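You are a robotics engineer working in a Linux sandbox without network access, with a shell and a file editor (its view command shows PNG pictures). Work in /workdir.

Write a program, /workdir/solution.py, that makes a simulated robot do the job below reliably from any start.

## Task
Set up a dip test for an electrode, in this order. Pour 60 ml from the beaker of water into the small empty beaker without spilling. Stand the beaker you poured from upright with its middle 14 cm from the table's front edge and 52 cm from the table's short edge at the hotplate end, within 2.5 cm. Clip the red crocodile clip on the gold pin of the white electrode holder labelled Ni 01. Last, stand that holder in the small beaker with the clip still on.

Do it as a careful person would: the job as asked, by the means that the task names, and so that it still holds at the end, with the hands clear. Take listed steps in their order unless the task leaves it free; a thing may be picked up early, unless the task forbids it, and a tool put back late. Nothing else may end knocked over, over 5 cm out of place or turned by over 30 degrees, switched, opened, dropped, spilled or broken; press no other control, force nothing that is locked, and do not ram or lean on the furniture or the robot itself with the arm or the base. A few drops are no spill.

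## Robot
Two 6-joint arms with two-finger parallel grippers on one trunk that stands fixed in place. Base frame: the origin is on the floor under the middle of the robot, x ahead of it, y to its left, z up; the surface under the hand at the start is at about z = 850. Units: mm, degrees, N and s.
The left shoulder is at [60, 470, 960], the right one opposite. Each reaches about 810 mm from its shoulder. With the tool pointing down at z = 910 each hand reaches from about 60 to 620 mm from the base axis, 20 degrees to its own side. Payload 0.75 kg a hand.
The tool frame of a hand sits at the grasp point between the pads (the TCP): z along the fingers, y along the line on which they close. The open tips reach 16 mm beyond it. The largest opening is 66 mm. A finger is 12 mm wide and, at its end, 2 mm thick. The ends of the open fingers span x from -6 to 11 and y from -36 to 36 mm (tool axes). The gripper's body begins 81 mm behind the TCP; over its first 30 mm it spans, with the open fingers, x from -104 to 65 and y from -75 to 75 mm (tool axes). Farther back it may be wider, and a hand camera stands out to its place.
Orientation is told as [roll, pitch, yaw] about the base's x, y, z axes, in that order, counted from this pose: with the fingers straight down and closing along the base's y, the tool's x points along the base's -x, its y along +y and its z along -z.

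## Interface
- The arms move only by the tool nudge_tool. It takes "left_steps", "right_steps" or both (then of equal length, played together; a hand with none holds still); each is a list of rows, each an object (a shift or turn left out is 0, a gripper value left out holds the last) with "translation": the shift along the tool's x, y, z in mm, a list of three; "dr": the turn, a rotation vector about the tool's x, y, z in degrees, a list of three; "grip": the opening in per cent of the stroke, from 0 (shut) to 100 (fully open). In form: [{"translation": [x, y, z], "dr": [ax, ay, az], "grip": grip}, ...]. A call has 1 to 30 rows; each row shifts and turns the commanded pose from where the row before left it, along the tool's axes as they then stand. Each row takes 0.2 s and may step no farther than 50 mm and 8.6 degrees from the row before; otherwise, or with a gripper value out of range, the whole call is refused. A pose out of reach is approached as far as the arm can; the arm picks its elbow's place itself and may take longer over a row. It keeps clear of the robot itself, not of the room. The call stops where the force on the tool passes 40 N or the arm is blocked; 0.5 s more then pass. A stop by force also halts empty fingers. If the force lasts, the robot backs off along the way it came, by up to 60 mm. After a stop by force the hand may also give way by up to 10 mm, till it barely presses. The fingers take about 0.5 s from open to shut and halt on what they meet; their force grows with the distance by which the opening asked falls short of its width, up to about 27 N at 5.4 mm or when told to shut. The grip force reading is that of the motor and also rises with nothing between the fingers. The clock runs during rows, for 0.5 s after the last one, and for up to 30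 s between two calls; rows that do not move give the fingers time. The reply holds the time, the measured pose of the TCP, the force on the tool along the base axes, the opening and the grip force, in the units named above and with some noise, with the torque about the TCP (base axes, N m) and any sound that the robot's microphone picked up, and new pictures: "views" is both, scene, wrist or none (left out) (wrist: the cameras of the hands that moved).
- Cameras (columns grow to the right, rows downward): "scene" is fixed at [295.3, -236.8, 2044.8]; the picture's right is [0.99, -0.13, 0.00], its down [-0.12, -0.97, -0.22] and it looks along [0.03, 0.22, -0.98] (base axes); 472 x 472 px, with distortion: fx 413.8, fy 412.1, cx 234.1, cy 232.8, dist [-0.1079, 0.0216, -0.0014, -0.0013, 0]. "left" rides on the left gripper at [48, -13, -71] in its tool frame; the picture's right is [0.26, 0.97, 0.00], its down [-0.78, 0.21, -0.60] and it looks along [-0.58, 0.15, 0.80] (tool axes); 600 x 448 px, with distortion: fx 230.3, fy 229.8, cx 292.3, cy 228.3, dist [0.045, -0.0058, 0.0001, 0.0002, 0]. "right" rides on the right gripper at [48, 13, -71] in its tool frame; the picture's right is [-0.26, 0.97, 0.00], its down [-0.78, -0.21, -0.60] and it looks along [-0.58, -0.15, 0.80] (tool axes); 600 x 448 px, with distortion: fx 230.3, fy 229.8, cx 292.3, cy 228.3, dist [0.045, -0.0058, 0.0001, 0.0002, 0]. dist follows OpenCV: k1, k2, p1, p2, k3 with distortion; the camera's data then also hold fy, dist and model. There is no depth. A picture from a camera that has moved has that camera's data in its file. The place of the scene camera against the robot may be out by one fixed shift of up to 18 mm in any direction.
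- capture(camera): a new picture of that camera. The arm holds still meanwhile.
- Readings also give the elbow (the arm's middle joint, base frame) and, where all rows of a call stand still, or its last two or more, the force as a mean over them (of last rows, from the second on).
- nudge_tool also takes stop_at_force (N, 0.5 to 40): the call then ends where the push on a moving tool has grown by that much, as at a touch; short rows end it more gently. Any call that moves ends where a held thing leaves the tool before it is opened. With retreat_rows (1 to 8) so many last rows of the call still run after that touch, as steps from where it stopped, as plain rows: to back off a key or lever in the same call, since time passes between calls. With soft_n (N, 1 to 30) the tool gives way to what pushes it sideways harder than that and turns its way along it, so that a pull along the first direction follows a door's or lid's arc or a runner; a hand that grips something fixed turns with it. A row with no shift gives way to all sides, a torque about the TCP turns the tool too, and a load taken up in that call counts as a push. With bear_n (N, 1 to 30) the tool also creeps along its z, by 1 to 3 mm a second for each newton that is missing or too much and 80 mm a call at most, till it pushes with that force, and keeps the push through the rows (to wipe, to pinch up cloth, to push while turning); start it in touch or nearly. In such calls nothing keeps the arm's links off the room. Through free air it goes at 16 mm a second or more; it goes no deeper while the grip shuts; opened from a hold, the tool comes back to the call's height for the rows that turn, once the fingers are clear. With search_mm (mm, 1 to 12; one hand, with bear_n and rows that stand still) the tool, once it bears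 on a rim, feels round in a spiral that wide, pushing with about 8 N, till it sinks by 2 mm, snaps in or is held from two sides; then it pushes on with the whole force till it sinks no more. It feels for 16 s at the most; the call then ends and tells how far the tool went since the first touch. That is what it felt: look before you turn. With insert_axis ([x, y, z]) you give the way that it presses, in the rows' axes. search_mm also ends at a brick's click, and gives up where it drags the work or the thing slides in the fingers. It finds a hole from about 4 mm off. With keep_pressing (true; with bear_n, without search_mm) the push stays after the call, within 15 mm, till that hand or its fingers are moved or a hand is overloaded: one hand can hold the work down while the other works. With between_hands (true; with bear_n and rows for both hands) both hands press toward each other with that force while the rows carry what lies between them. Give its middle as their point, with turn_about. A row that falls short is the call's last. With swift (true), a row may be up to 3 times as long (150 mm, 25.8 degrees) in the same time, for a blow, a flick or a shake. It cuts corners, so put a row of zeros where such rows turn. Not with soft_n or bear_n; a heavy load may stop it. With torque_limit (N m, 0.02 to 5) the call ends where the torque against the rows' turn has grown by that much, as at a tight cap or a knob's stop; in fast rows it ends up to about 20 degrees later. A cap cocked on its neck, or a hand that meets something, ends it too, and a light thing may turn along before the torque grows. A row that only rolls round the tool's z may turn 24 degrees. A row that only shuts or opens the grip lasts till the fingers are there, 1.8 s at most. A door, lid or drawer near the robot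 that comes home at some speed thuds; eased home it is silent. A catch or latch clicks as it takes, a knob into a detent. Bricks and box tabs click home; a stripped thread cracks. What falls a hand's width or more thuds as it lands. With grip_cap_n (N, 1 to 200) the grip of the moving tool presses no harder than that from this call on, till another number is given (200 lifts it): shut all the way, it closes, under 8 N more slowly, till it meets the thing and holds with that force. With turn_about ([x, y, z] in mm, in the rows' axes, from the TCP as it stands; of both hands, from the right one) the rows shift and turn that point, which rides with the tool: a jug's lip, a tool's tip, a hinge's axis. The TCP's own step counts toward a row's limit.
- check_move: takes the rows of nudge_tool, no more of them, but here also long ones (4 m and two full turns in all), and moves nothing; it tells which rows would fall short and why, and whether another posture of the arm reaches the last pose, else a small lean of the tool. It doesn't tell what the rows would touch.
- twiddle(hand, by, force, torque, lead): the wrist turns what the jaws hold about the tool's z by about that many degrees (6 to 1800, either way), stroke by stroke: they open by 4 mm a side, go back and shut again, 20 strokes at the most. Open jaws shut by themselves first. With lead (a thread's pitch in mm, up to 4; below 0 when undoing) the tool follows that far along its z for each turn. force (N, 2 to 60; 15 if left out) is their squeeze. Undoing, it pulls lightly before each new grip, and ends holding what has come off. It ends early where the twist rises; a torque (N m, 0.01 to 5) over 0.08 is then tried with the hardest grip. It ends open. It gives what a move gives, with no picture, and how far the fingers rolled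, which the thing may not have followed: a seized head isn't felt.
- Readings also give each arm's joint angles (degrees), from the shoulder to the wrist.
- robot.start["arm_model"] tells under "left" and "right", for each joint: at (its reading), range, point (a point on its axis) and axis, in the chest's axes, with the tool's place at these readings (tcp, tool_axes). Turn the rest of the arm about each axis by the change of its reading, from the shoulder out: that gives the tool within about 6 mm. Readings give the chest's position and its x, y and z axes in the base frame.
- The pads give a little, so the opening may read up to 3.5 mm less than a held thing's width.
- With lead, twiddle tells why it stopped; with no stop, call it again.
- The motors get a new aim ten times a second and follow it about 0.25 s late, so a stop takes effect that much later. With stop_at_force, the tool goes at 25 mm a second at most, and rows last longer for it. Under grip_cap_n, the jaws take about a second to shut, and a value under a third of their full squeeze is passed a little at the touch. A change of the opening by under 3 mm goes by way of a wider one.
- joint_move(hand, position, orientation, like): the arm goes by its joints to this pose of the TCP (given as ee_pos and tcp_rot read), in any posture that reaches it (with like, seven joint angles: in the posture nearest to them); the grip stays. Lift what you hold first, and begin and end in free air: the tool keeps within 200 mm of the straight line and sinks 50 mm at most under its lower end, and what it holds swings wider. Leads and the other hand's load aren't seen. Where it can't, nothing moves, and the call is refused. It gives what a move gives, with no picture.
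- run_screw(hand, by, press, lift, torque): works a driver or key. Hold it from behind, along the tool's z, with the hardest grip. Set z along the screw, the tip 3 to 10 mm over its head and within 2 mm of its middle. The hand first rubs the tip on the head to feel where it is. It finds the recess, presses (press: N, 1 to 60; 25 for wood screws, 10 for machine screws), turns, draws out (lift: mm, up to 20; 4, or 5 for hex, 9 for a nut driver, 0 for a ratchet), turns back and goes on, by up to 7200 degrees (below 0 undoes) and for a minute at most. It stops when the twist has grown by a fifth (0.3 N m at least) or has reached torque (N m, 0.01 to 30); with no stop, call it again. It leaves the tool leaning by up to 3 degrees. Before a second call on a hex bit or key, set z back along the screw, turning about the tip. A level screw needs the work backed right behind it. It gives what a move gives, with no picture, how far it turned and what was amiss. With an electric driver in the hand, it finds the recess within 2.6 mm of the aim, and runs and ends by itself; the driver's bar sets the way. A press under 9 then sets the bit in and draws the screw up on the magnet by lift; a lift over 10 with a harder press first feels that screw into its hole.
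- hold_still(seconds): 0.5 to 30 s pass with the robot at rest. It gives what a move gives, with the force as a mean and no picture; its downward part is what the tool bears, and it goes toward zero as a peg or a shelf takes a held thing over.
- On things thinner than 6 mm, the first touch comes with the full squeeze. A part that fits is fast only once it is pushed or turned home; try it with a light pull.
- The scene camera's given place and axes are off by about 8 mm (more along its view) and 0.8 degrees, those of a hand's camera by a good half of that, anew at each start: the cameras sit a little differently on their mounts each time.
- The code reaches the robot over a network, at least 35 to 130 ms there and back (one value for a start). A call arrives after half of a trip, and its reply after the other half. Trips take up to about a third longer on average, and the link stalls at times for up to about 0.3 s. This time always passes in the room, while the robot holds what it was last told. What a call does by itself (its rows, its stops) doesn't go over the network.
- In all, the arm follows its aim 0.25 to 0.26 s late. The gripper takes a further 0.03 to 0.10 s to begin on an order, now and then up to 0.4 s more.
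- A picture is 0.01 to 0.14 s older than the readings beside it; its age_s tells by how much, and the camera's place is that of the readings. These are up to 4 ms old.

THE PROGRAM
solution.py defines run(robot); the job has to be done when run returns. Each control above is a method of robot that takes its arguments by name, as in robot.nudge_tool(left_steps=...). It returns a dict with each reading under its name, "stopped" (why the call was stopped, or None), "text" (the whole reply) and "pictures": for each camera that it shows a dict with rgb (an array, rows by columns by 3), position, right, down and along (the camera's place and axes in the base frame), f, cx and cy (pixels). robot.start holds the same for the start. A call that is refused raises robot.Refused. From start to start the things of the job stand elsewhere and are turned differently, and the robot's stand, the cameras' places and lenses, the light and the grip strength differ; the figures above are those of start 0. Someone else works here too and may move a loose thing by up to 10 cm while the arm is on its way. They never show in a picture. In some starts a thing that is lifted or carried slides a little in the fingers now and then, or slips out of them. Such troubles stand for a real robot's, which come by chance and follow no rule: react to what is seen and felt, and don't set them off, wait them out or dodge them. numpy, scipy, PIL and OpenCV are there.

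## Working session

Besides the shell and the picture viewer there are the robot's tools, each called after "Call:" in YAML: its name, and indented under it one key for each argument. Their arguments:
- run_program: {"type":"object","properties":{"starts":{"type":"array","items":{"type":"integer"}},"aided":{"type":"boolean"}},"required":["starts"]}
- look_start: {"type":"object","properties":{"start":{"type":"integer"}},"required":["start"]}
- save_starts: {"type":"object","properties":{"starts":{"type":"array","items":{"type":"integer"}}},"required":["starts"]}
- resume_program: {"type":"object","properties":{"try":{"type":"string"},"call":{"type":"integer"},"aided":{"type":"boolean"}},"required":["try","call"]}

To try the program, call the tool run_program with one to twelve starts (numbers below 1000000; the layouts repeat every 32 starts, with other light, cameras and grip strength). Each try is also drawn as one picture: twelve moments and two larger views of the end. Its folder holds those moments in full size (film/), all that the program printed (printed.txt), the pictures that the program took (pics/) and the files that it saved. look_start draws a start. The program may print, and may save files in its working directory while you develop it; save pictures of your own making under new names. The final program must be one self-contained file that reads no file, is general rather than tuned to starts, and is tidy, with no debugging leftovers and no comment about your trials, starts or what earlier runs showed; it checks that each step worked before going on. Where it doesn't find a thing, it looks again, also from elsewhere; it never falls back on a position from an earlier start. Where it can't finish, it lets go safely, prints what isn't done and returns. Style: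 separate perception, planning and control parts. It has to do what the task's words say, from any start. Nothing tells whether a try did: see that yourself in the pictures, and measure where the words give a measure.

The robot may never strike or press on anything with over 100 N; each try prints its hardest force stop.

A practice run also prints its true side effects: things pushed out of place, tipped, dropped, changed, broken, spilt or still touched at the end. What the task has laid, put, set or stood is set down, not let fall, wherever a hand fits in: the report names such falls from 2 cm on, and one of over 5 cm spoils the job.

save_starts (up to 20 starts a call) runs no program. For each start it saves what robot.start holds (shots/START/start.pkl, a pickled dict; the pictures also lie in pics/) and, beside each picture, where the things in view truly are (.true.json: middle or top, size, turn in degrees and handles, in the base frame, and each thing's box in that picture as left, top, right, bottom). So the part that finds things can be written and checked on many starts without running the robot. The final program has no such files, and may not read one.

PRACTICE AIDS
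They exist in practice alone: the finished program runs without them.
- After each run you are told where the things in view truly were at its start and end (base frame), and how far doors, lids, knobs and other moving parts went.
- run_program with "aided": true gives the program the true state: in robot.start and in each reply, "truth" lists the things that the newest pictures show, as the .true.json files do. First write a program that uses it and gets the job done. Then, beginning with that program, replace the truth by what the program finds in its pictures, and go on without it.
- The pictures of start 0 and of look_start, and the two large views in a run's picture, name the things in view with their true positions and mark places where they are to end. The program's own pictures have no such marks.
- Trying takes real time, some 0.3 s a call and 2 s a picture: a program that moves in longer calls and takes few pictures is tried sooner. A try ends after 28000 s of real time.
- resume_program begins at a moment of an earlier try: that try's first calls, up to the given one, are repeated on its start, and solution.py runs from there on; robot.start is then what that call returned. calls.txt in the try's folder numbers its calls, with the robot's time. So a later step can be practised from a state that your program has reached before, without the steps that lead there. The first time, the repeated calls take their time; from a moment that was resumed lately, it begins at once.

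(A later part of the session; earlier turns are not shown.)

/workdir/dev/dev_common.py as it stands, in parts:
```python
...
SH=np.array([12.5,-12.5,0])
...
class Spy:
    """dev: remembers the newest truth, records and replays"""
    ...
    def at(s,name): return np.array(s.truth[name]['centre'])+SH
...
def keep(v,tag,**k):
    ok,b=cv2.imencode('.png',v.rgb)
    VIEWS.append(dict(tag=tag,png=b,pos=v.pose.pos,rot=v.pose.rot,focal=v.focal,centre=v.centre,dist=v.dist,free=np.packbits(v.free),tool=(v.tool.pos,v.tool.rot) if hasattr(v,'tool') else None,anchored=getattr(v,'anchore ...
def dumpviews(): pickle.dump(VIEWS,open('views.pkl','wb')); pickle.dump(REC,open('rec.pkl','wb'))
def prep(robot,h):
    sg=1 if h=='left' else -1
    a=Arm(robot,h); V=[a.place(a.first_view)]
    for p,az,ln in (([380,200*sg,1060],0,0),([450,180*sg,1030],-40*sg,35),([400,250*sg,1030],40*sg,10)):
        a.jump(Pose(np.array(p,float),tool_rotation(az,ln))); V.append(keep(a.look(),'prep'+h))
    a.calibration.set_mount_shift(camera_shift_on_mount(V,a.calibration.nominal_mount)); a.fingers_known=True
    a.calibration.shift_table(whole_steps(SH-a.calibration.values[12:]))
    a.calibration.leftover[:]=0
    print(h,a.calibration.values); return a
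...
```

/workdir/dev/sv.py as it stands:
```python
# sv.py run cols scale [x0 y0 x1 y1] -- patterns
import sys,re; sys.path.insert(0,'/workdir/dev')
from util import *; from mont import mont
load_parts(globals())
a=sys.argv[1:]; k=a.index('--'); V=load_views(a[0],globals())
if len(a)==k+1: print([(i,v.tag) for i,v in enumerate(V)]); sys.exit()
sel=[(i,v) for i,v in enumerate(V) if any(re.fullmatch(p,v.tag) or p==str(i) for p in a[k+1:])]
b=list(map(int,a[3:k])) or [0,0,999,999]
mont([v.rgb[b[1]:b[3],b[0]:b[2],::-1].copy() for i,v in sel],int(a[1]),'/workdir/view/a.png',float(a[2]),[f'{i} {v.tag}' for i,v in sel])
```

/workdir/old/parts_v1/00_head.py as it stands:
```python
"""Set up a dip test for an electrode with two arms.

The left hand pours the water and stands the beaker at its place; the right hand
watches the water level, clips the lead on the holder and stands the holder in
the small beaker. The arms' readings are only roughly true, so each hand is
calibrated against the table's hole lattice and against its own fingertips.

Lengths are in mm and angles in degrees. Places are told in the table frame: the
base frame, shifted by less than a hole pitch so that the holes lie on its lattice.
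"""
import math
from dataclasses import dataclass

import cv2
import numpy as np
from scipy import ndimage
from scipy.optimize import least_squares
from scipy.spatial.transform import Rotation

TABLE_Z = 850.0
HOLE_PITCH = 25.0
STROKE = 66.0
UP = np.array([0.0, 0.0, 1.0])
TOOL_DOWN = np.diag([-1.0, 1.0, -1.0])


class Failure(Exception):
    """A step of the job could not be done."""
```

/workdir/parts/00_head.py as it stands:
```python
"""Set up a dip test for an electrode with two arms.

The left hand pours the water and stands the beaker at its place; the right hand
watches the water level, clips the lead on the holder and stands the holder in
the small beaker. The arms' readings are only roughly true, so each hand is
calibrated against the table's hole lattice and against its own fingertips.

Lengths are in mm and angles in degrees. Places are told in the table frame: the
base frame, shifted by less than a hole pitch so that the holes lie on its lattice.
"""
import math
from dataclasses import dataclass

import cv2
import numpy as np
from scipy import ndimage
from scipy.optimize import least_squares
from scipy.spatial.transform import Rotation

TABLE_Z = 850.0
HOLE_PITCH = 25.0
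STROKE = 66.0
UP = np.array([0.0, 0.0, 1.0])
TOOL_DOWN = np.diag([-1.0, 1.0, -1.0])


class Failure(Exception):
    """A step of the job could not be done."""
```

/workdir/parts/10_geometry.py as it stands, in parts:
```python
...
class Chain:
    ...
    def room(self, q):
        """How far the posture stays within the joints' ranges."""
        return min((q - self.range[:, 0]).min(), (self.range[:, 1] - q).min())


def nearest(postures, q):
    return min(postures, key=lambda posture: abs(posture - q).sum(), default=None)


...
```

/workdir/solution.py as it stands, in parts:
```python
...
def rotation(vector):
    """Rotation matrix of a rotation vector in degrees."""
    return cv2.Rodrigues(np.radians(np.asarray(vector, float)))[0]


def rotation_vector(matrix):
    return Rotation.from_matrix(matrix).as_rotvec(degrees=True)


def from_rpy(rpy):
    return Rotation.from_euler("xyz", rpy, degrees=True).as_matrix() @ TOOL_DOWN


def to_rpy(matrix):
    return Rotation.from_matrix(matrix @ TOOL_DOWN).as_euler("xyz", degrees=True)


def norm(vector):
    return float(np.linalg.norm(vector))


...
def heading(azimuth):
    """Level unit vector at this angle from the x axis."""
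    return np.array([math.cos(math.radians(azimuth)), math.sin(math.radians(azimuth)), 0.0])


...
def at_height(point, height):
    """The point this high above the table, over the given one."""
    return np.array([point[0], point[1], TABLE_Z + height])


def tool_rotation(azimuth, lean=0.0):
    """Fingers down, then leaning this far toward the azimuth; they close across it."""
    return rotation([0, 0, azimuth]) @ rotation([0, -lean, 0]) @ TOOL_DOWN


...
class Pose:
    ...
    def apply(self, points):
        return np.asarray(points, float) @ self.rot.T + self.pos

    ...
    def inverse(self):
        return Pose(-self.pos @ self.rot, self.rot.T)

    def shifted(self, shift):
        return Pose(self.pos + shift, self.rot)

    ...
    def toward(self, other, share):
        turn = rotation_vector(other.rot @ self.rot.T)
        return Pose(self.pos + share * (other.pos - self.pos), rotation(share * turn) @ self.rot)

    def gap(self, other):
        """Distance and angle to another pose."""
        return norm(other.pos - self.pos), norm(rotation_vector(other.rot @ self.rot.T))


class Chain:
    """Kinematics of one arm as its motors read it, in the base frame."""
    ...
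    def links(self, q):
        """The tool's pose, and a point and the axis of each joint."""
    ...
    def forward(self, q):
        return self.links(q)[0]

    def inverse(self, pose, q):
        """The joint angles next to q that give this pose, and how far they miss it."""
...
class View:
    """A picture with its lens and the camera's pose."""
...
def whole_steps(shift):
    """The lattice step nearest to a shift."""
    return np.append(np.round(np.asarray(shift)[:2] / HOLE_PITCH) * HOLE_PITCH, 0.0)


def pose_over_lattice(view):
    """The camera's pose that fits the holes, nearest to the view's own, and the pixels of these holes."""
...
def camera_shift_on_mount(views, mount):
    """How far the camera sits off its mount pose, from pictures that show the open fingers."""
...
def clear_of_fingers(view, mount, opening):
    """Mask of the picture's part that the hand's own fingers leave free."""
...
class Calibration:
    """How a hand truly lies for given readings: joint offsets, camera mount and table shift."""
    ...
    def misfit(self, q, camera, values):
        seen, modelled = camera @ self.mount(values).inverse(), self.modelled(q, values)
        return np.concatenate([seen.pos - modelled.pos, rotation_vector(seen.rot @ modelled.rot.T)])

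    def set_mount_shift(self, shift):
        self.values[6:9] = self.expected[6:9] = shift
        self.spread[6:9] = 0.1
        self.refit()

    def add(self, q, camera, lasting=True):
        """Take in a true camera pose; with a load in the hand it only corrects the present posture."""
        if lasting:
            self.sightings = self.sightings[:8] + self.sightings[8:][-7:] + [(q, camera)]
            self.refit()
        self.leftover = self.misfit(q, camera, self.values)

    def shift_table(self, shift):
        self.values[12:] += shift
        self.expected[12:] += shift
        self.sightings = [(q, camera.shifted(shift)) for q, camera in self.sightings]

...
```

```bash
cd /workdir; python3 - <<'E'
s=open('parts/00_head.py').read()
s=s.replace("from dataclasses import dataclass","from dataclasses import dataclass, replace").replace("from scipy.spatial.transform","from scipy.spatial import cKDTree\nfrom scipy.spatial.transform")
open('parts/00_head.py','w').write(s)
E
cat > parts/50_plan.py <<'E'


# ================================================================= planning

def hand_points(opening):
    """Points on the outside of the gripper, in the tool frame."""
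    points = []
    for back in np.linspace(0, 97, 17):
        xs = np.linspace(-1.5 - 0.36 * back, 9.5 + 0.22 * back + 0.15 * max(back - 35, 0), 6)
        for y in (opening / 2 + 0.09 * back, opening / 2 + 2 + 0.46 * back):
            points += [[x, side * y, 16 - back] for x in xs for side in (1, -1)]
    for z in (-81, -111):
        points += [[x, y, z] for x in np.linspace(-104, 65, 9) for y in np.linspace(-75, 75, 9)]
    points += [[x, y, -66] for x in (38, 60) for y in (-25, 0, 25)]
    points += [[*(50 * heading(angle))[:2], z] for angle in range(0, 360, 45) for z in (-140, -175, -210)]
    return np.array(points, float)


def beaker_points(kind):
    """Points on a beaker's outside, in its own frame."""
    rings = [(kind.radius + 1, z) for z in np.linspace(0, kind.height - 8, 12)] + [(kind.rim + 1, kind.height)]
    return np.array([radius * heading(angle) + z * UP for radius, z in rings for angle in range(0, 360, 10)]
                    + [[kind.lip, 0, kind.height]])


def gap_to_beaker(points, beaker):
    """Least distance from the points to a standing beaker."""
    out = np.linalg.norm(points[..., :2] - beaker.foot[:2], axis=-1) - (beaker.kind.rim + 2)
    over = points[..., 2] - TABLE_Z - beaker.kind.height
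    return float(np.where((out > 0) & (over > 0), np.hypot(out, over), np.maximum(out, over)).min())


def arm_points(calibration, q, hand):
    """Points on the outside of a forearm and of its hand at these joint readings."""
    _, joints, axes = calibration.chain.links(q)
    across = np.array([axes[2], np.cross(axes[2], axes[3])])
    girth = 48 * np.array([heading(angle)[:2] for angle in range(0, 360, 60)]) @ across
    forearm = np.linspace(joints[2], joints[3], 9)[:, None] + girth + calibration.values[12:]
    return np.vstack([calibration.tool(q).apply(hand), forearm.reshape(-1, 3)])


def sampled(poses, step=12.0, angle=4.0):
    """Poses at short intervals along the straight lines through the given ones."""
    samples = [poses[0]]
    for start, end in zip(poses, poses[1:]):
        distance, turn = start.gap(end)
        count = max(1, math.ceil(distance / step), math.ceil(turn / angle))
        samples += [start.toward(end, (index + 1) / count) for index in range(count)]
    return samples


def wrist_cost(postures):
    """Grows where the wrist is nearly straight, so that its joints must swing far."""
    return max(0.0, 25 - min(abs(q[4]) for q in postures)) / 8


@dataclass
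class Space:
    """The room in which one arm may move, with what it has to keep clear of."""

    calibration: Calibration
    hand: np.ndarray
    other_arm: cKDTree
    beakers: list
    back: float
    floor: float = 25.0
    gap: float = 20.0

    def margin(self, q):
        """By how much the arm keeps its distances at these joint readings."""
        points = arm_points(self.calibration, q, self.hand)
        height = points[:, 2] - TABLE_Z
        return min(height.min() - self.floor,
                   np.maximum(self.back - points[:, 0], height - EQUIPMENT_HEIGHT).min(),
                   self.other_arm.query(points, distance_upper_bound=80)[0].min() - 30,
                   *[gap_to_beaker(points, beaker) - self.gap for beaker in self.beakers])

    def allows(self, postures):
        return postures is not None and all(self.margin(q) >= 0 for q in postures)

    def line(self, poses, q):
        """Postures that take the tool smoothly through the poses from near q, or None."""
        postures = []
        for pose in sampled(poses):
            q = nearest(self.calibration.postures(pose), q)
            if q is None or (postures and abs(q - postures[-1]).max() > 20):
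                return None
            postures.append(q)
        return postures

    def route(self, start, goal):
        """Postures to swing through on a free way from start to goal, or None."""
        least = min(0.0, self.margin(start) - 1)

        def free(a, b):
            return all(self.margin(q) >= least for q in np.linspace(a, b, 2 + int(abs((b - a) * [2, 2, 2, 1, 1, 1]).max() / 4)))

        for lift, fold in ((0, 0), (7, 0), (15, 0), (25, 0), (25, 25), (45, 35)):
            way = [start, *[q + [0, -lift, fold, 0, 0, 0] for q in (start, goal) if lift], goal]
            if all(self.calibration.chain.room(q) > 0 for q in way[1:]) and all(map(free, way, way[1:])):
                return way[1:]
        return None

    def hides(self, camera, target, radius):
        """Whether the other arm stands in the cone from the camera to a ball around the target."""
        shares = np.linspace(0.1, 0.95, 12)
        return bool((self.other_arm.query(camera + shares[:, None] * (target - camera))[0] < 10 + shares * radius).any())

    def viewpoint(self, start, target, distances, cost, radius=30.0):
        """A route to a posture whose camera sees the target; cost rates the line of sight."""
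        mount = self.calibration.mount()
        sight = rotation([0, -14, 0]) @ UP
        options = []
        for azimuth in range(-180, 180, 15):
            for lean in range(-80, 61, 10):
                rot = tool_rotation(azimuth, lean)
                for rank, distance in enumerate(distances):
                    camera = target - distance * rot @ sight
                    for q in self.calibration.postures(Pose(camera - rot @ (mount.pos * [1, 0, 1]), rot)):
                        effort = abs(q - start).max() / 120 + wrist_cost([q]) + max(0, 10 - self.calibration.chain.room(q)) / 5
                        options.append((cost(rot @ sight) + 0.7 * rank + effort, camera, q))
        for _, camera, q in sorted(options, key=lambda option: option[0]):
            if self.margin(q) >= 0 and not self.hides(camera, target, radius):
                way = self.route(start, q)
                if way:
                    return way
        return None
E
cat > parts/60_arm.py <<'E'


# ================================================================== control

class Stopped(Failure):
    """The robot ended a move early."""


class Arm:
    """One arm: moves its tool along true poses, making up for the joints' play and sag."""

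    ROW_TIME = 0.2
    PLAY = np.array([[-0.25, 0.25], [0.2, 2.3], [-0.1, 0.8], [-0.35, 0.35], [-0.35, 0.4], [-0.3, 0.3]])

    def __init__(self, robot, side):
        self.robot, self.side = robot, side
        self.chain = Chain(robot.start, side)
        self.take(robot.start)
        self.first_view = View(robot.start["pictures"][side])
        self.calibration = Calibration(self.chain, self.reading.inverse() @ self.first_view.pose)
        self.play = self.PLAY.copy()
        self.command = self.aim = None
        self.load = None
        self.fingers_known = False
        self.heard = ""

    # ---- readings

    def take(self, reply):
        self.reply = reply
        self.reading = Pose(np.array(reply[self.side + "_ee_pos"]), from_rpy(reply[self.side + "_tcp_rot"]))
        self.q = self.joints_behind(self.reading)
        self.opening = reply[self.side + "_grip_width"]
        self.force = np.array(reply[self.side + "_wrist_force"])

    def joints_behind(self, reading):
        """The joint readings, refined by the finer reading of the tool's pose."""
        told = np.array(self.reply[self.side + "_joint angles"])[self.chain.used]
        tool, points, axes = self.chain.links(told)
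        jac = np.vstack([np.radians(np.cross(axes, tool.pos - points)).T, 2 * axes.T, np.eye(6)])
        miss = np.concatenate([reading.pos - tool.pos, 2 * rotation_vector(reading.rot @ tool.rot.T), np.zeros(6)])
        return told + np.linalg.lstsq(jac, miss, rcond=None)[0]

    @property
    def pose(self):
        return self.calibration.tool(self.q)

    def outside(self, opening=None):
        """Points on the hand and on what it carries, in the tool frame."""
        hand = hand_points(self.opening if opening is None else opening)
        return hand if self.load is None else np.vstack([hand, self.load])

    def look(self):
        """A picture of the hand's camera, placed truly in the table frame."""
        return self.place(View(self.robot.capture(camera=self.side)["pictures"][self.side]))

    def place(self, view):
        mount = self.calibration.mount()
        view.pose = self.pose @ mount
        if self.fingers_known:
            view.free = clear_of_fingers(view, mount, self.opening)
        camera, view.holes = pose_over_lattice(view)
        view.anchored = camera is not None
        if view.anchored:
            view.pose = camera
            self.calibration.add(self.q, camera, lasting=self.load is None)
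        view.tool = view.pose @ self.calibration.mount().inverse()
        return view

    # ---- motion

    def take_command(self):
        """Command the posture that the arm has, so that later rows start from a known pose."""
        self.aim = self.q - self.play.mean(1)
        self.command = self.chain.forward(self.aim)
        like = np.zeros(7)
        like[self.chain.used] = self.aim
        self.take(self.robot.joint_move(hand=self.side, position=self.command.pos.tolist(),
                                        orientation=to_rpy(self.command.rot).tolist(), like=like.tolist()))

    def aims_for(self, postures):
        """Joint aims that drag the joints through these postures, and which way each joint last went."""
        held, aim, pushed = self.q, self.aim, np.zeros(6)
        aims = []
        for q in postures:
            way = np.sign(q - held) * (abs(q - held) > [0.03, 0.04, 0.05, 0.12, 0.12, 0.2])
            aim = np.where(way > 0, q - self.play[:, 0], np.where(way < 0, q - self.play[:, 1], aim))
            held, pushed = np.where(way != 0, q, held), np.where(way != 0, way, pushed)
            aims.append(aim)
        return aims, pushed

    def learn_play(self, pushed):
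        """Move the ends of each joint's dead band toward the lag that it now shows."""
        lag = self.q - self.aim
        if abs(lag - self.play.mean(1)).max() > 4:
            return
        for joint, (low, high) in enumerate(self.play):
            if lag[joint] < low - 0.3 or lag[joint] > high + 0.3:
                self.play[joint] += 0.6 * (lag[joint] - np.clip(lag[joint], low, high))
            if pushed[joint]:
                end = 0 if pushed[joint] > 0 else 1
                self.play[joint, end] += 0.5 * (lag[joint] - self.play[joint, end])
        self.play.sort(axis=1)

    def send(self, commands, grip=None, **options):
        """Play these commanded poses, one a row."""
        rows = []
        for command in commands:
            distance, angle = self.command.gap(command)
            count = max(1, math.ceil(distance / 48), math.ceil(angle / 8.4))
            start = self.command
            for index in range(count):
                step = start.toward(command, (index + 1) / count)
                change = self.command.inverse() @ step
                rows.append({"translation": change.pos.tolist(), "dr": rotation_vector(change.rot).tolist()})
                self.command = step
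        if grip is not None:
            rows[0]["grip"] = float(np.clip(100 * grip / STROKE, 0, 100))
        for first in range(0, len(rows), 30):
            self.take(self.robot.nudge_tool(**{self.side + "_steps": rows[first:first + 30]}, **options))
            self.heard += str(self.reply.get("heard") or "")
            if self.reply["stopped"]:
                reason = self.reply["stopped"]
                if "now the measured one" in reason:
                    self.command, self.aim = self.reading, self.q
                else:
                    self.take_command()
                raise Stopped(f"the {self.side} arm was {reason}")

    def follow(self, postures, **options):
        """Take the arm through these postures, one a row."""
        aims, pushed = self.aims_for(postures)
        self.send([self.chain.forward(aim) for aim in aims], **options)
        self.aim = nearest(self.chain.inverse(self.command), self.q)
        self.learn_play(pushed)

    def trace(self, poses, **options):
        """Take the tool through these true poses, one a row."""
        postures = [self.q]
        for pose in poses:
            postures.append(nearest(self.calibration.postures(pose), postures[-1]))
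            if postures[-1] is None:
                raise Failure(f"the {self.side} arm can't reach {pose.pos.round()}")
        self.follow(postures[1:], **options)

    def paced(self, durations):
        """For each row, the leg of the way and how far along it, starting and ending gently."""
        times = np.cumsum([0, *np.maximum(durations, 1e-3)])
        count = math.ceil(1.3 * times[-1] / self.ROW_TIME)
        shares = np.arange(1, count + 1) / count
        places = np.interp((shares - 0.3 * np.sin(2 * np.pi * shares) / (2 * np.pi)) * times[-1], times, np.arange(len(times)))
        legs = np.minimum(places.astype(int), len(durations) - 1)
        return zip(legs, places - legs)

    def move(self, *poses, speed=120.0, turn_speed=30.0, **options):
        """Go in straight lines through these poses."""
        stops = [self.pose, *poses]
        durations = [max(distance / speed, angle / turn_speed) for distance, angle in map(Pose.gap, stops, stops[1:])]
        self.trace([stops[leg].toward(stops[leg + 1], share) for leg, share in self.paced(durations)], **options)

    def swing(self, postures, speed=220.0, turn_speed=40.0):
        """Go by the joints through these postures."""
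        stops = [self.q, *postures]
        durations = []
        for start, end in zip(stops, stops[1:]):
            poses = [self.chain.forward(q) for q in np.linspace(start, end, 6)]
            distance, angle = 5 * np.max(list(map(Pose.gap, poses, poses[1:])), axis=0)
            durations.append(max(distance / speed, angle / turn_speed, abs(end - start).max() / 60))
        self.follow([stops[leg] + share * (stops[leg + 1] - stops[leg]) for leg, share in self.paced(durations)])

    def settle(self, pose, within=1.0, angle=1.0, tries=6):
        """Correct the tool's pose until it is this near."""
        for _ in range(tries):
            distance, turn = self.pose.gap(pose)
            if distance < within and turn < angle:
                break
            self.trace([pose])

    def grip(self, opening, **options):
        self.send([self.command], grip=opening, **options)
E
cat > parts/30_things.py <<'E'


# ---- the beakers

@dataclass(frozen=True)
class BeakerKind:
    name: str
    radius: float
    rim: float
    lip: float
    height: float


WATER_BEAKER = BeakerKind("beaker of water", 30.0, 32.7, 39.0, 84.0)
SMALL_BEAKER = BeakerKind("small beaker", 25.0, 27.3, 32.0, 71.0)


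@dataclass
class Beaker:
    kind: BeakerKind
    foot: np.ndarray
    spout: float = 0.0
E
sed -i 's/^STROKE = 66.0/BARE_DEPTH = 470.0\nEQUIPMENT_HEIGHT = 200.0\nSTROKE = 66.0/' parts/00_head.py
python3 - <<'E'
s=open('/workdir/dev/dev_common.py').read()
s=s[:s.index('def prep(')]
open('/workdir/dev/dev_common.py','w').write(s)
E
cat > dev/e10.py <<'E'
SURVEY={'left':[((340,520,1060),70,25),((330,270,1060),-90,15),((470,230,1040),-110,25),((420,60,1040),-45,30),((400,170,1050),-10,15)],
 'right':[((330,-260,1060),90,15),((480,-220,1040),100,25),((420,-40,1040),45,30),((400,-150,1050),10,15)]}
PARK={'left':((300,400,1070),-20,10),'right':((300,-400,1070),20,10)}
def run(robot):
    try: go(Spy(robot))
    finally: dumpviews()
def go(rb):
    A={s:Arm(rb,s) for s in ('left','right')}; L,R=A['left'],A['right']
    beakers=[]
    def space(a,**k):
        o=L if a is R else R
        return Space(a.calibration,a.outside(),cKDTree(arm_points(o.calibration,o.q,o.outside())),beakers,700,**k)
    def goto(a,p,az,ln):
        q=nearest(a.calibration.postures(Pose(np.array(p,float),tool_rotation(az,ln))),np.array([0,0,90,0,90,0]))
        w=space(a,floor=110).route(a.q,q); a.swing(w)
    def look(a,tag): return keep(a.look(),tag,truth={k:dict(v) for k,v in rb.truth.items()},side=a.side)
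    first={s:a.place(a.first_view) for s,a in A.items()}
    for a in (L,R): a.take_command()
    goto(R,*PARK['right'])
    for s,a in A.items():
        V=[first[s]]
        for p in SURVEY[s]: goto(a,*p); V.append(a.look())
        a.calibration.set_mount_shift(camera_shift_on_mount(V,a.calibration.nominal_mount)); a.fingers_known=True
        for v in V:
            q=[q for q,c in a.calibration.sightings if c is v.pose]
            if q: v.pose=v.pose.shifted(-whole_steps(a.calibration.misfit(q[0],v.pose,a.calibration.values)[:3]))
        sh=whole_steps(SH-a.calibration.values[12:]); a.calibration.shift_table(sh)
        for v in V:
            v.pose=v.pose.shifted(sh); v.free=clear_of_fingers(v,a.calibration.mount(),a.opening); keep(v,'survey'+s,truth={k:dict(v) for k,v in rb.truth.items()},side=s)
        print(s,a.calibration.values,[len(v.holes) for v in V])
        beakers[:]=[Beaker(WATER_BEAKER,at_height(rb.at('rinse beaker'),0)),Beaker(SMALL_BEAKER,at_height(rb.at('small beaker'),0))]
        if a is L:
            for b in beakers:
                a.swing(space(a).viewpoint(a.q,at_height(b.foot,b.kind.height),[140,170],lambda d:math.degrees(math.acos(-d[2]))/10)); look(a,'top'+b.kind.name[0])
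            goto(a,*PARK[s])
        else:
            b=beakers[1]
            a.swing(space(a).viewpoint(a.q,at_height(b.foot,40),[190,230],lambda d:abs(math.degrees(math.acos(-d[2]))-40)/10)); look(a,'watch')
            for n in ('electrode holder','red crocodile clip'):
                a.swing(space(a).viewpoint(a.q,rb.at(n),[150,190],lambda d:math.degrees(math.acos(-d[2]))/10)); look(a,'top'+n[0])
E
cat parts/[0-6]*.py dev/dev_common.py dev/e10.py > solution.py
```

```text
(no output)
```

Call:
run_program:
  starts: [2,6]
  aided: true

```text
start 2: the program ran to its end; ended at 50 s after 32 calls; force stops 0; side effects: none; picture: runs/016_start2/film.png
truly, at the start (base frame, mm): rinse beaker middle [494.0, 243.0, 892.0], turned -51.0 degrees; small beaker middle [391.0, 64.0, 886.0], turned -81.0 degrees; optical table front edge top [375.0, 80.0, 850.0], turned -90.0 degrees; red crocodile clip middle [521.0, -171.0, 855.0], turned 0.0 degrees; electrode holder middle [441.0, -90.0, 856.0], turned -90.0 degrees
truly, at the end (base frame, mm): rinse beaker middle [494.0, 243.0, 892.0], turned -51.0 degrees; small beaker middle [391.0, 64.0, 886.0], turned -81.0 degrees; optical table front edge top [375.0, 80.0, 850.0], turned -90.0 degrees; red crocodile clip middle [521.0, -171.0, 855.0], turned 0.0 degrees; electrode holder middle [441.0, -90.0, 856.0], turned -90.0 degrees; red lead middle [595.0, -362.0, 852.0]; paper strip middle [698.0, -18.0, 850.0], its own corners [[668.0, 254.0, 850.0], [669.0, -290.0, 850.0], [727.0, -290.0, 850.0], [726.0, 254.0, 850.0]], 100% lying open; webcam middle [739.0, -348.0, 909.0], turned -90.0 degrees; paper strip middle [821.0, -30.0, 850.0], its own corners [[795.0, 242.0, 850.0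], [794.0, -302.0, 850.0], [848.0, -302.0, 850.0], [849.0, 242.0, 850.0]], 100% lying open; electrode holder middle [889.0, -36.0, 870.0], turned 90.0 degrees; electrode holder middle [889.0, -18.0, 870.0], turned 90.0 degrees; electrode holder middle [889.0, 0.0, 870.0], turned 90.0 degrees; glass dish middle [600.0, -585.0, 856.0], turned -90.0 degrees; short stir bar middle [616.0, -585.0, 858.0], turned -80.0 degrees; potentiostat middle [857.0, -445.0, 876.0], turned -90.0 degrees; electrode holder middle [889.0, 17.0, 870.0], turned -90.0 degrees
truly, parts that move: heat knob turns from 0 (shut) to 280 (open) degrees: 0 at the start, 0 to 0 on the way, 0 at the end; stirring speed knob turns from 0 (shut) to 280 (open) degrees: 0 at the start, 0 to 0 on the way, 0 at the end
left [ -0.6   0.   -0.1   1.8   1.3  -0.7  -3.4   3.9   1.2  -0.3  -0.3  -0.1  16.9 -10.3  -1.1] [111, 92, 151, 121, 159, 204]
right [ 1.2  0.3 -0.2 -4.8 -1.3 -2.6  4.8 -3.2 -0.4  0.  -0.2  0.   6.1 -5.8 -1.2] [225, 150, 154, 160, 216]

start 6: the program ran to its end; ended at 53 s after 32 calls; force stops 0; side effects: none; picture: runs/016_start6/film.png
truly, at the start (base frame, mm): rinse beaker middle [548.0, 121.0, 892.0], turned -134.0 degrees; small beaker middle [521.0, -83.0, 886.0], turned -154.0 degrees; optical table front edge top [425.0, 30.0, 850.0], turned -90.0 degrees; red crocodile clip middle [571.0, -221.0, 855.0], turned 0.0 degrees; electrode holder middle [491.0, -140.0, 856.0], turned -90.0 degrees
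truly, at the end (base frame, mm): rinse beaker middle [548.0, 121.0, 892.0], turned -134.0 degrees; small beaker middle [521.0, -83.0, 886.0], turned -154.0 degrees; optical table front edge top [425.0, 30.0, 850.0], turned -90.0 degrees; red crocodile clip middle [571.0, -221.0, 855.0], turned 0.0 degrees; electrode holder middle [491.0, -140.0, 856.0], turned -90.0 degrees; red lead middle [645.0, -412.0, 852.0]; paper strip middle [747.0, -68.0, 850.0], its own corners [[719.0, 204.0, 850.0], [718.0, -341.0, 850.0], [776.0, -341.0, 850.0], [777.0, 204.0, 850.0]], 100% lying open; webcam middle [789.0, -398.0, 909.0], turned -90.0 degrees; paper strip middle [871.0, -80.0, 850.0], its own corners [[845.0, 192.0, 850.0], [844.0, -353.0, 850.0], [898.0, -353.0, 850.0], [899.0, 192.0, 850.0]], 100% lying open; medium stir bar middle [634.0, -635.0, 858.0], turned -96.0 degrees; long stir bar middle [650.0, -635.0, 858.0], turned -88.0 degrees; glass dish middle [650.0, -635.0, 856.0], turned -90.0 degrees; short stir bar middle [666.0, -635.0, 858.0], turned -80.0 degrees; electrode holder middle [938.0, -86.0, 870.0], turned 90.0 degrees; electrode holder middle [938.0, -68.0, 870.0], turned 90.0 degrees; potentiostat middle [907.0, -495.0, 876.0], turned -90.0 degrees
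truly, parts that move: stirring speed knob turns from 0 (shut) to 280 (open) degrees: 0 at the start, 0 to 0 on the way, 0 at the end; heat knob turns from 0 (shut) to 280 (open) degrees: 0 at the start, 0 to 0 on the way, 0 at the end
left [  1.2   0.2  -0.3  -4.   -1.9  -0.9   1.7  -2.5  -6.4  -0.2   0.2   0.    5.  -16.3  -1.1] [63, 70, 148, 133, 188, 244]
right [ 0.4  0.1 -0.  -1.6 -1.2  1.  -1.   1.5 -0.2 -0.4  0.2  0.   8.  -9.3  1. ] [184, 127, 133, 155, 208]
```

```bash
cd /workdir; python3 dev/sv.py 016_start2 4 .8 -- '.*'
```

```text
(no output)
```

View /workdir/view/a.png

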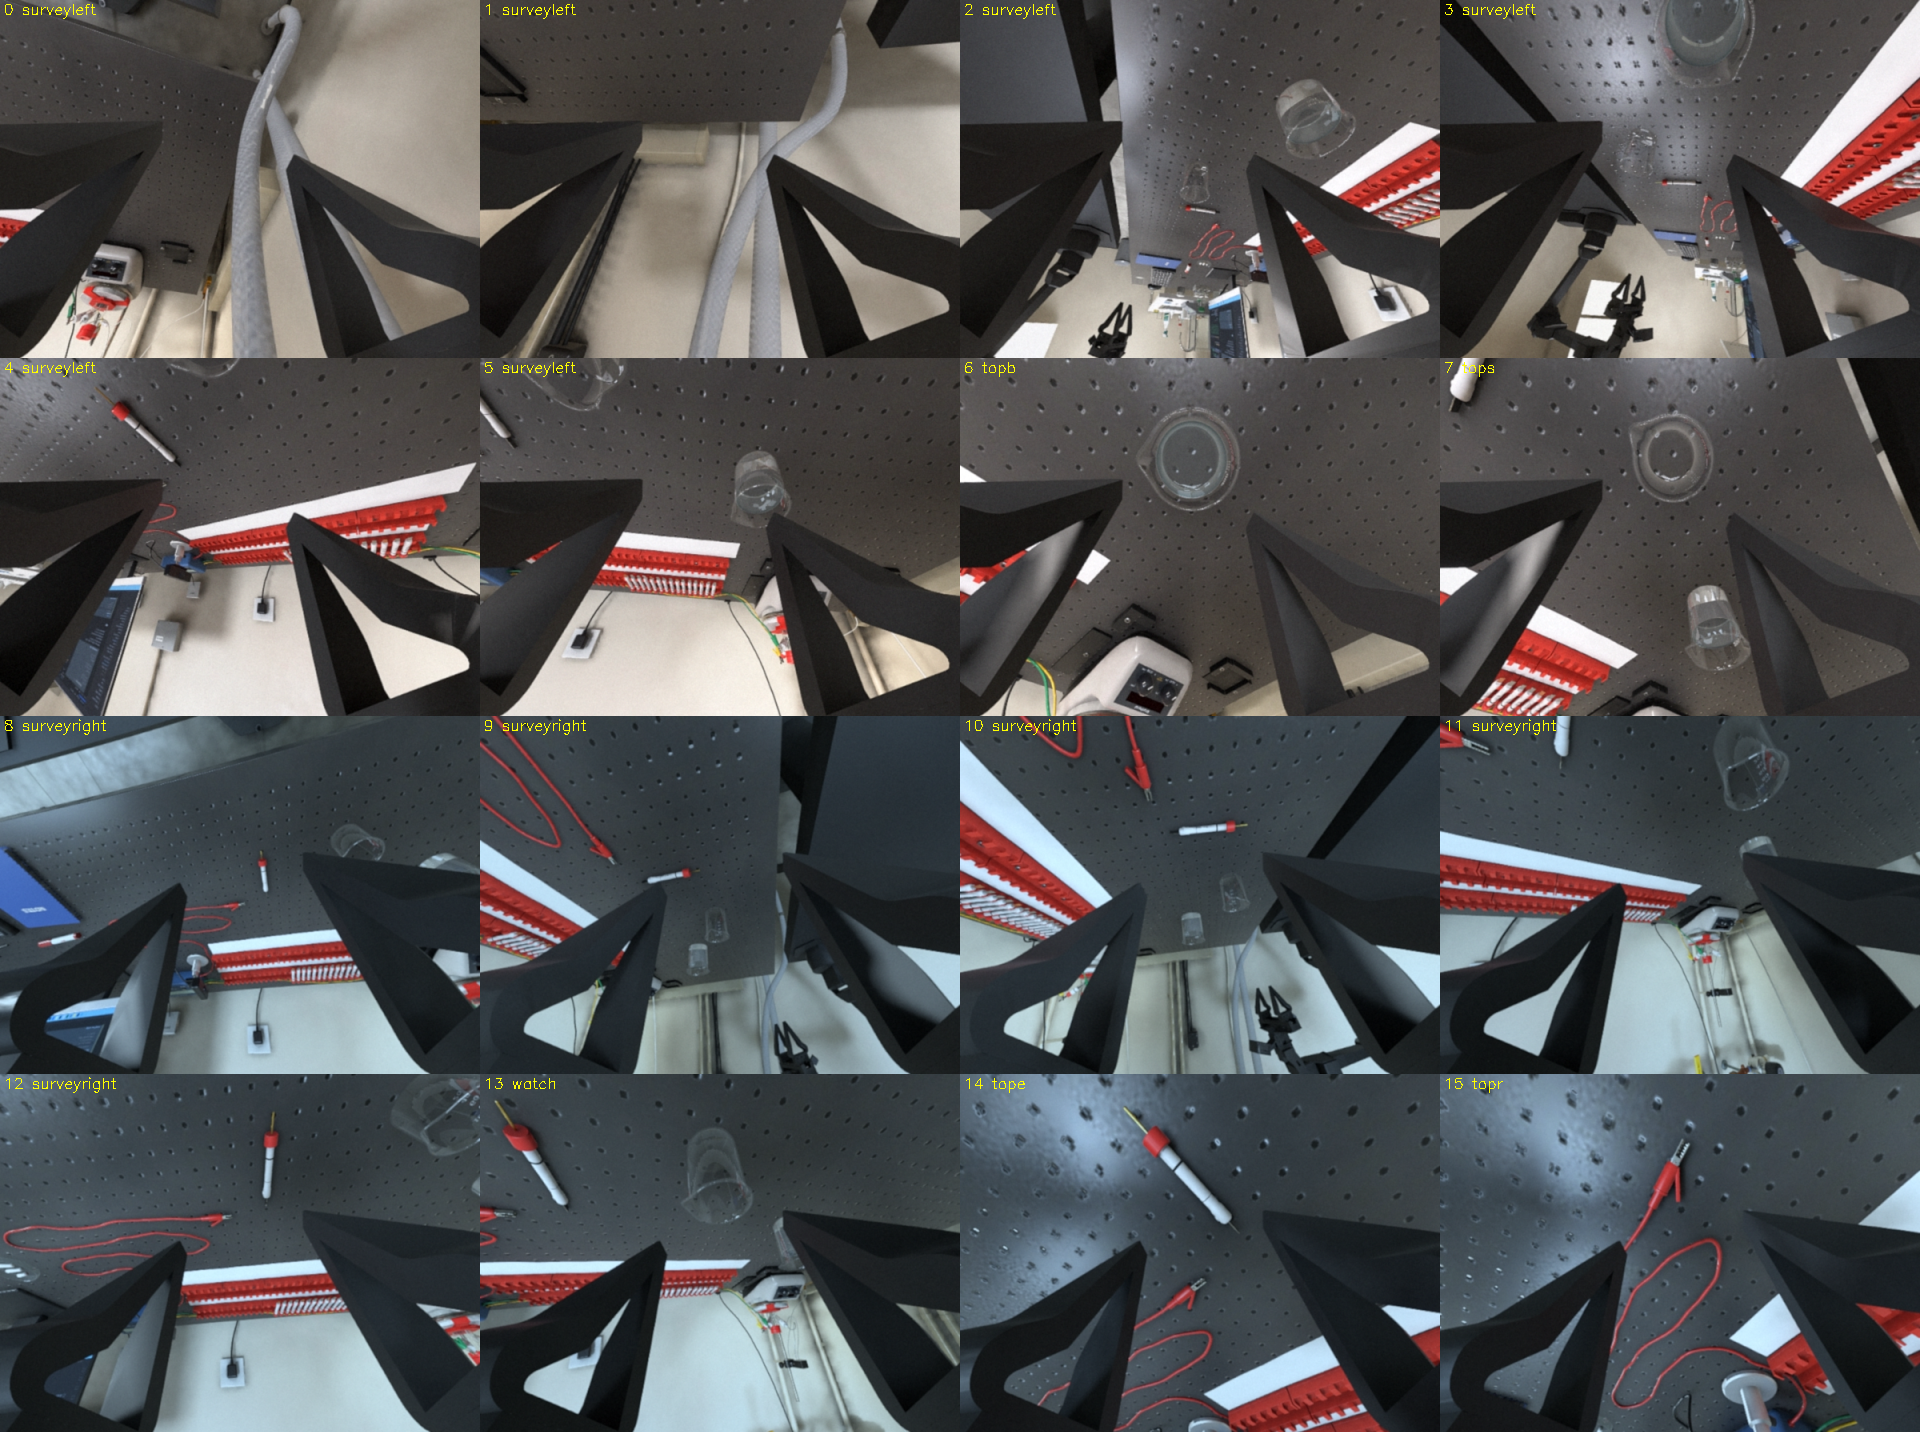

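```bash
cd /workdir; python3 - <<'E'
s=open('dev/e10.py').read()
s="""SURVEY={'left':[((360,520,1070),75,10),((340,330,1080),-85,8),((480,330,1070),-100,8),((400,60,1060),-20,10),((350,190,1080),0,5)],
 'right':[((340,-250,1080),85,8),((480,-200,1060),100,10),((400,-60,1060),20,10),((380,-190,1070),0,5)]}
"""+s[s.index('PARK='):]
open('dev/e10.py','w').write(s)
E
cat parts/[0-6]*.py dev/dev_common.py dev/e10.py > solution.py
```

```text
(no output)
```

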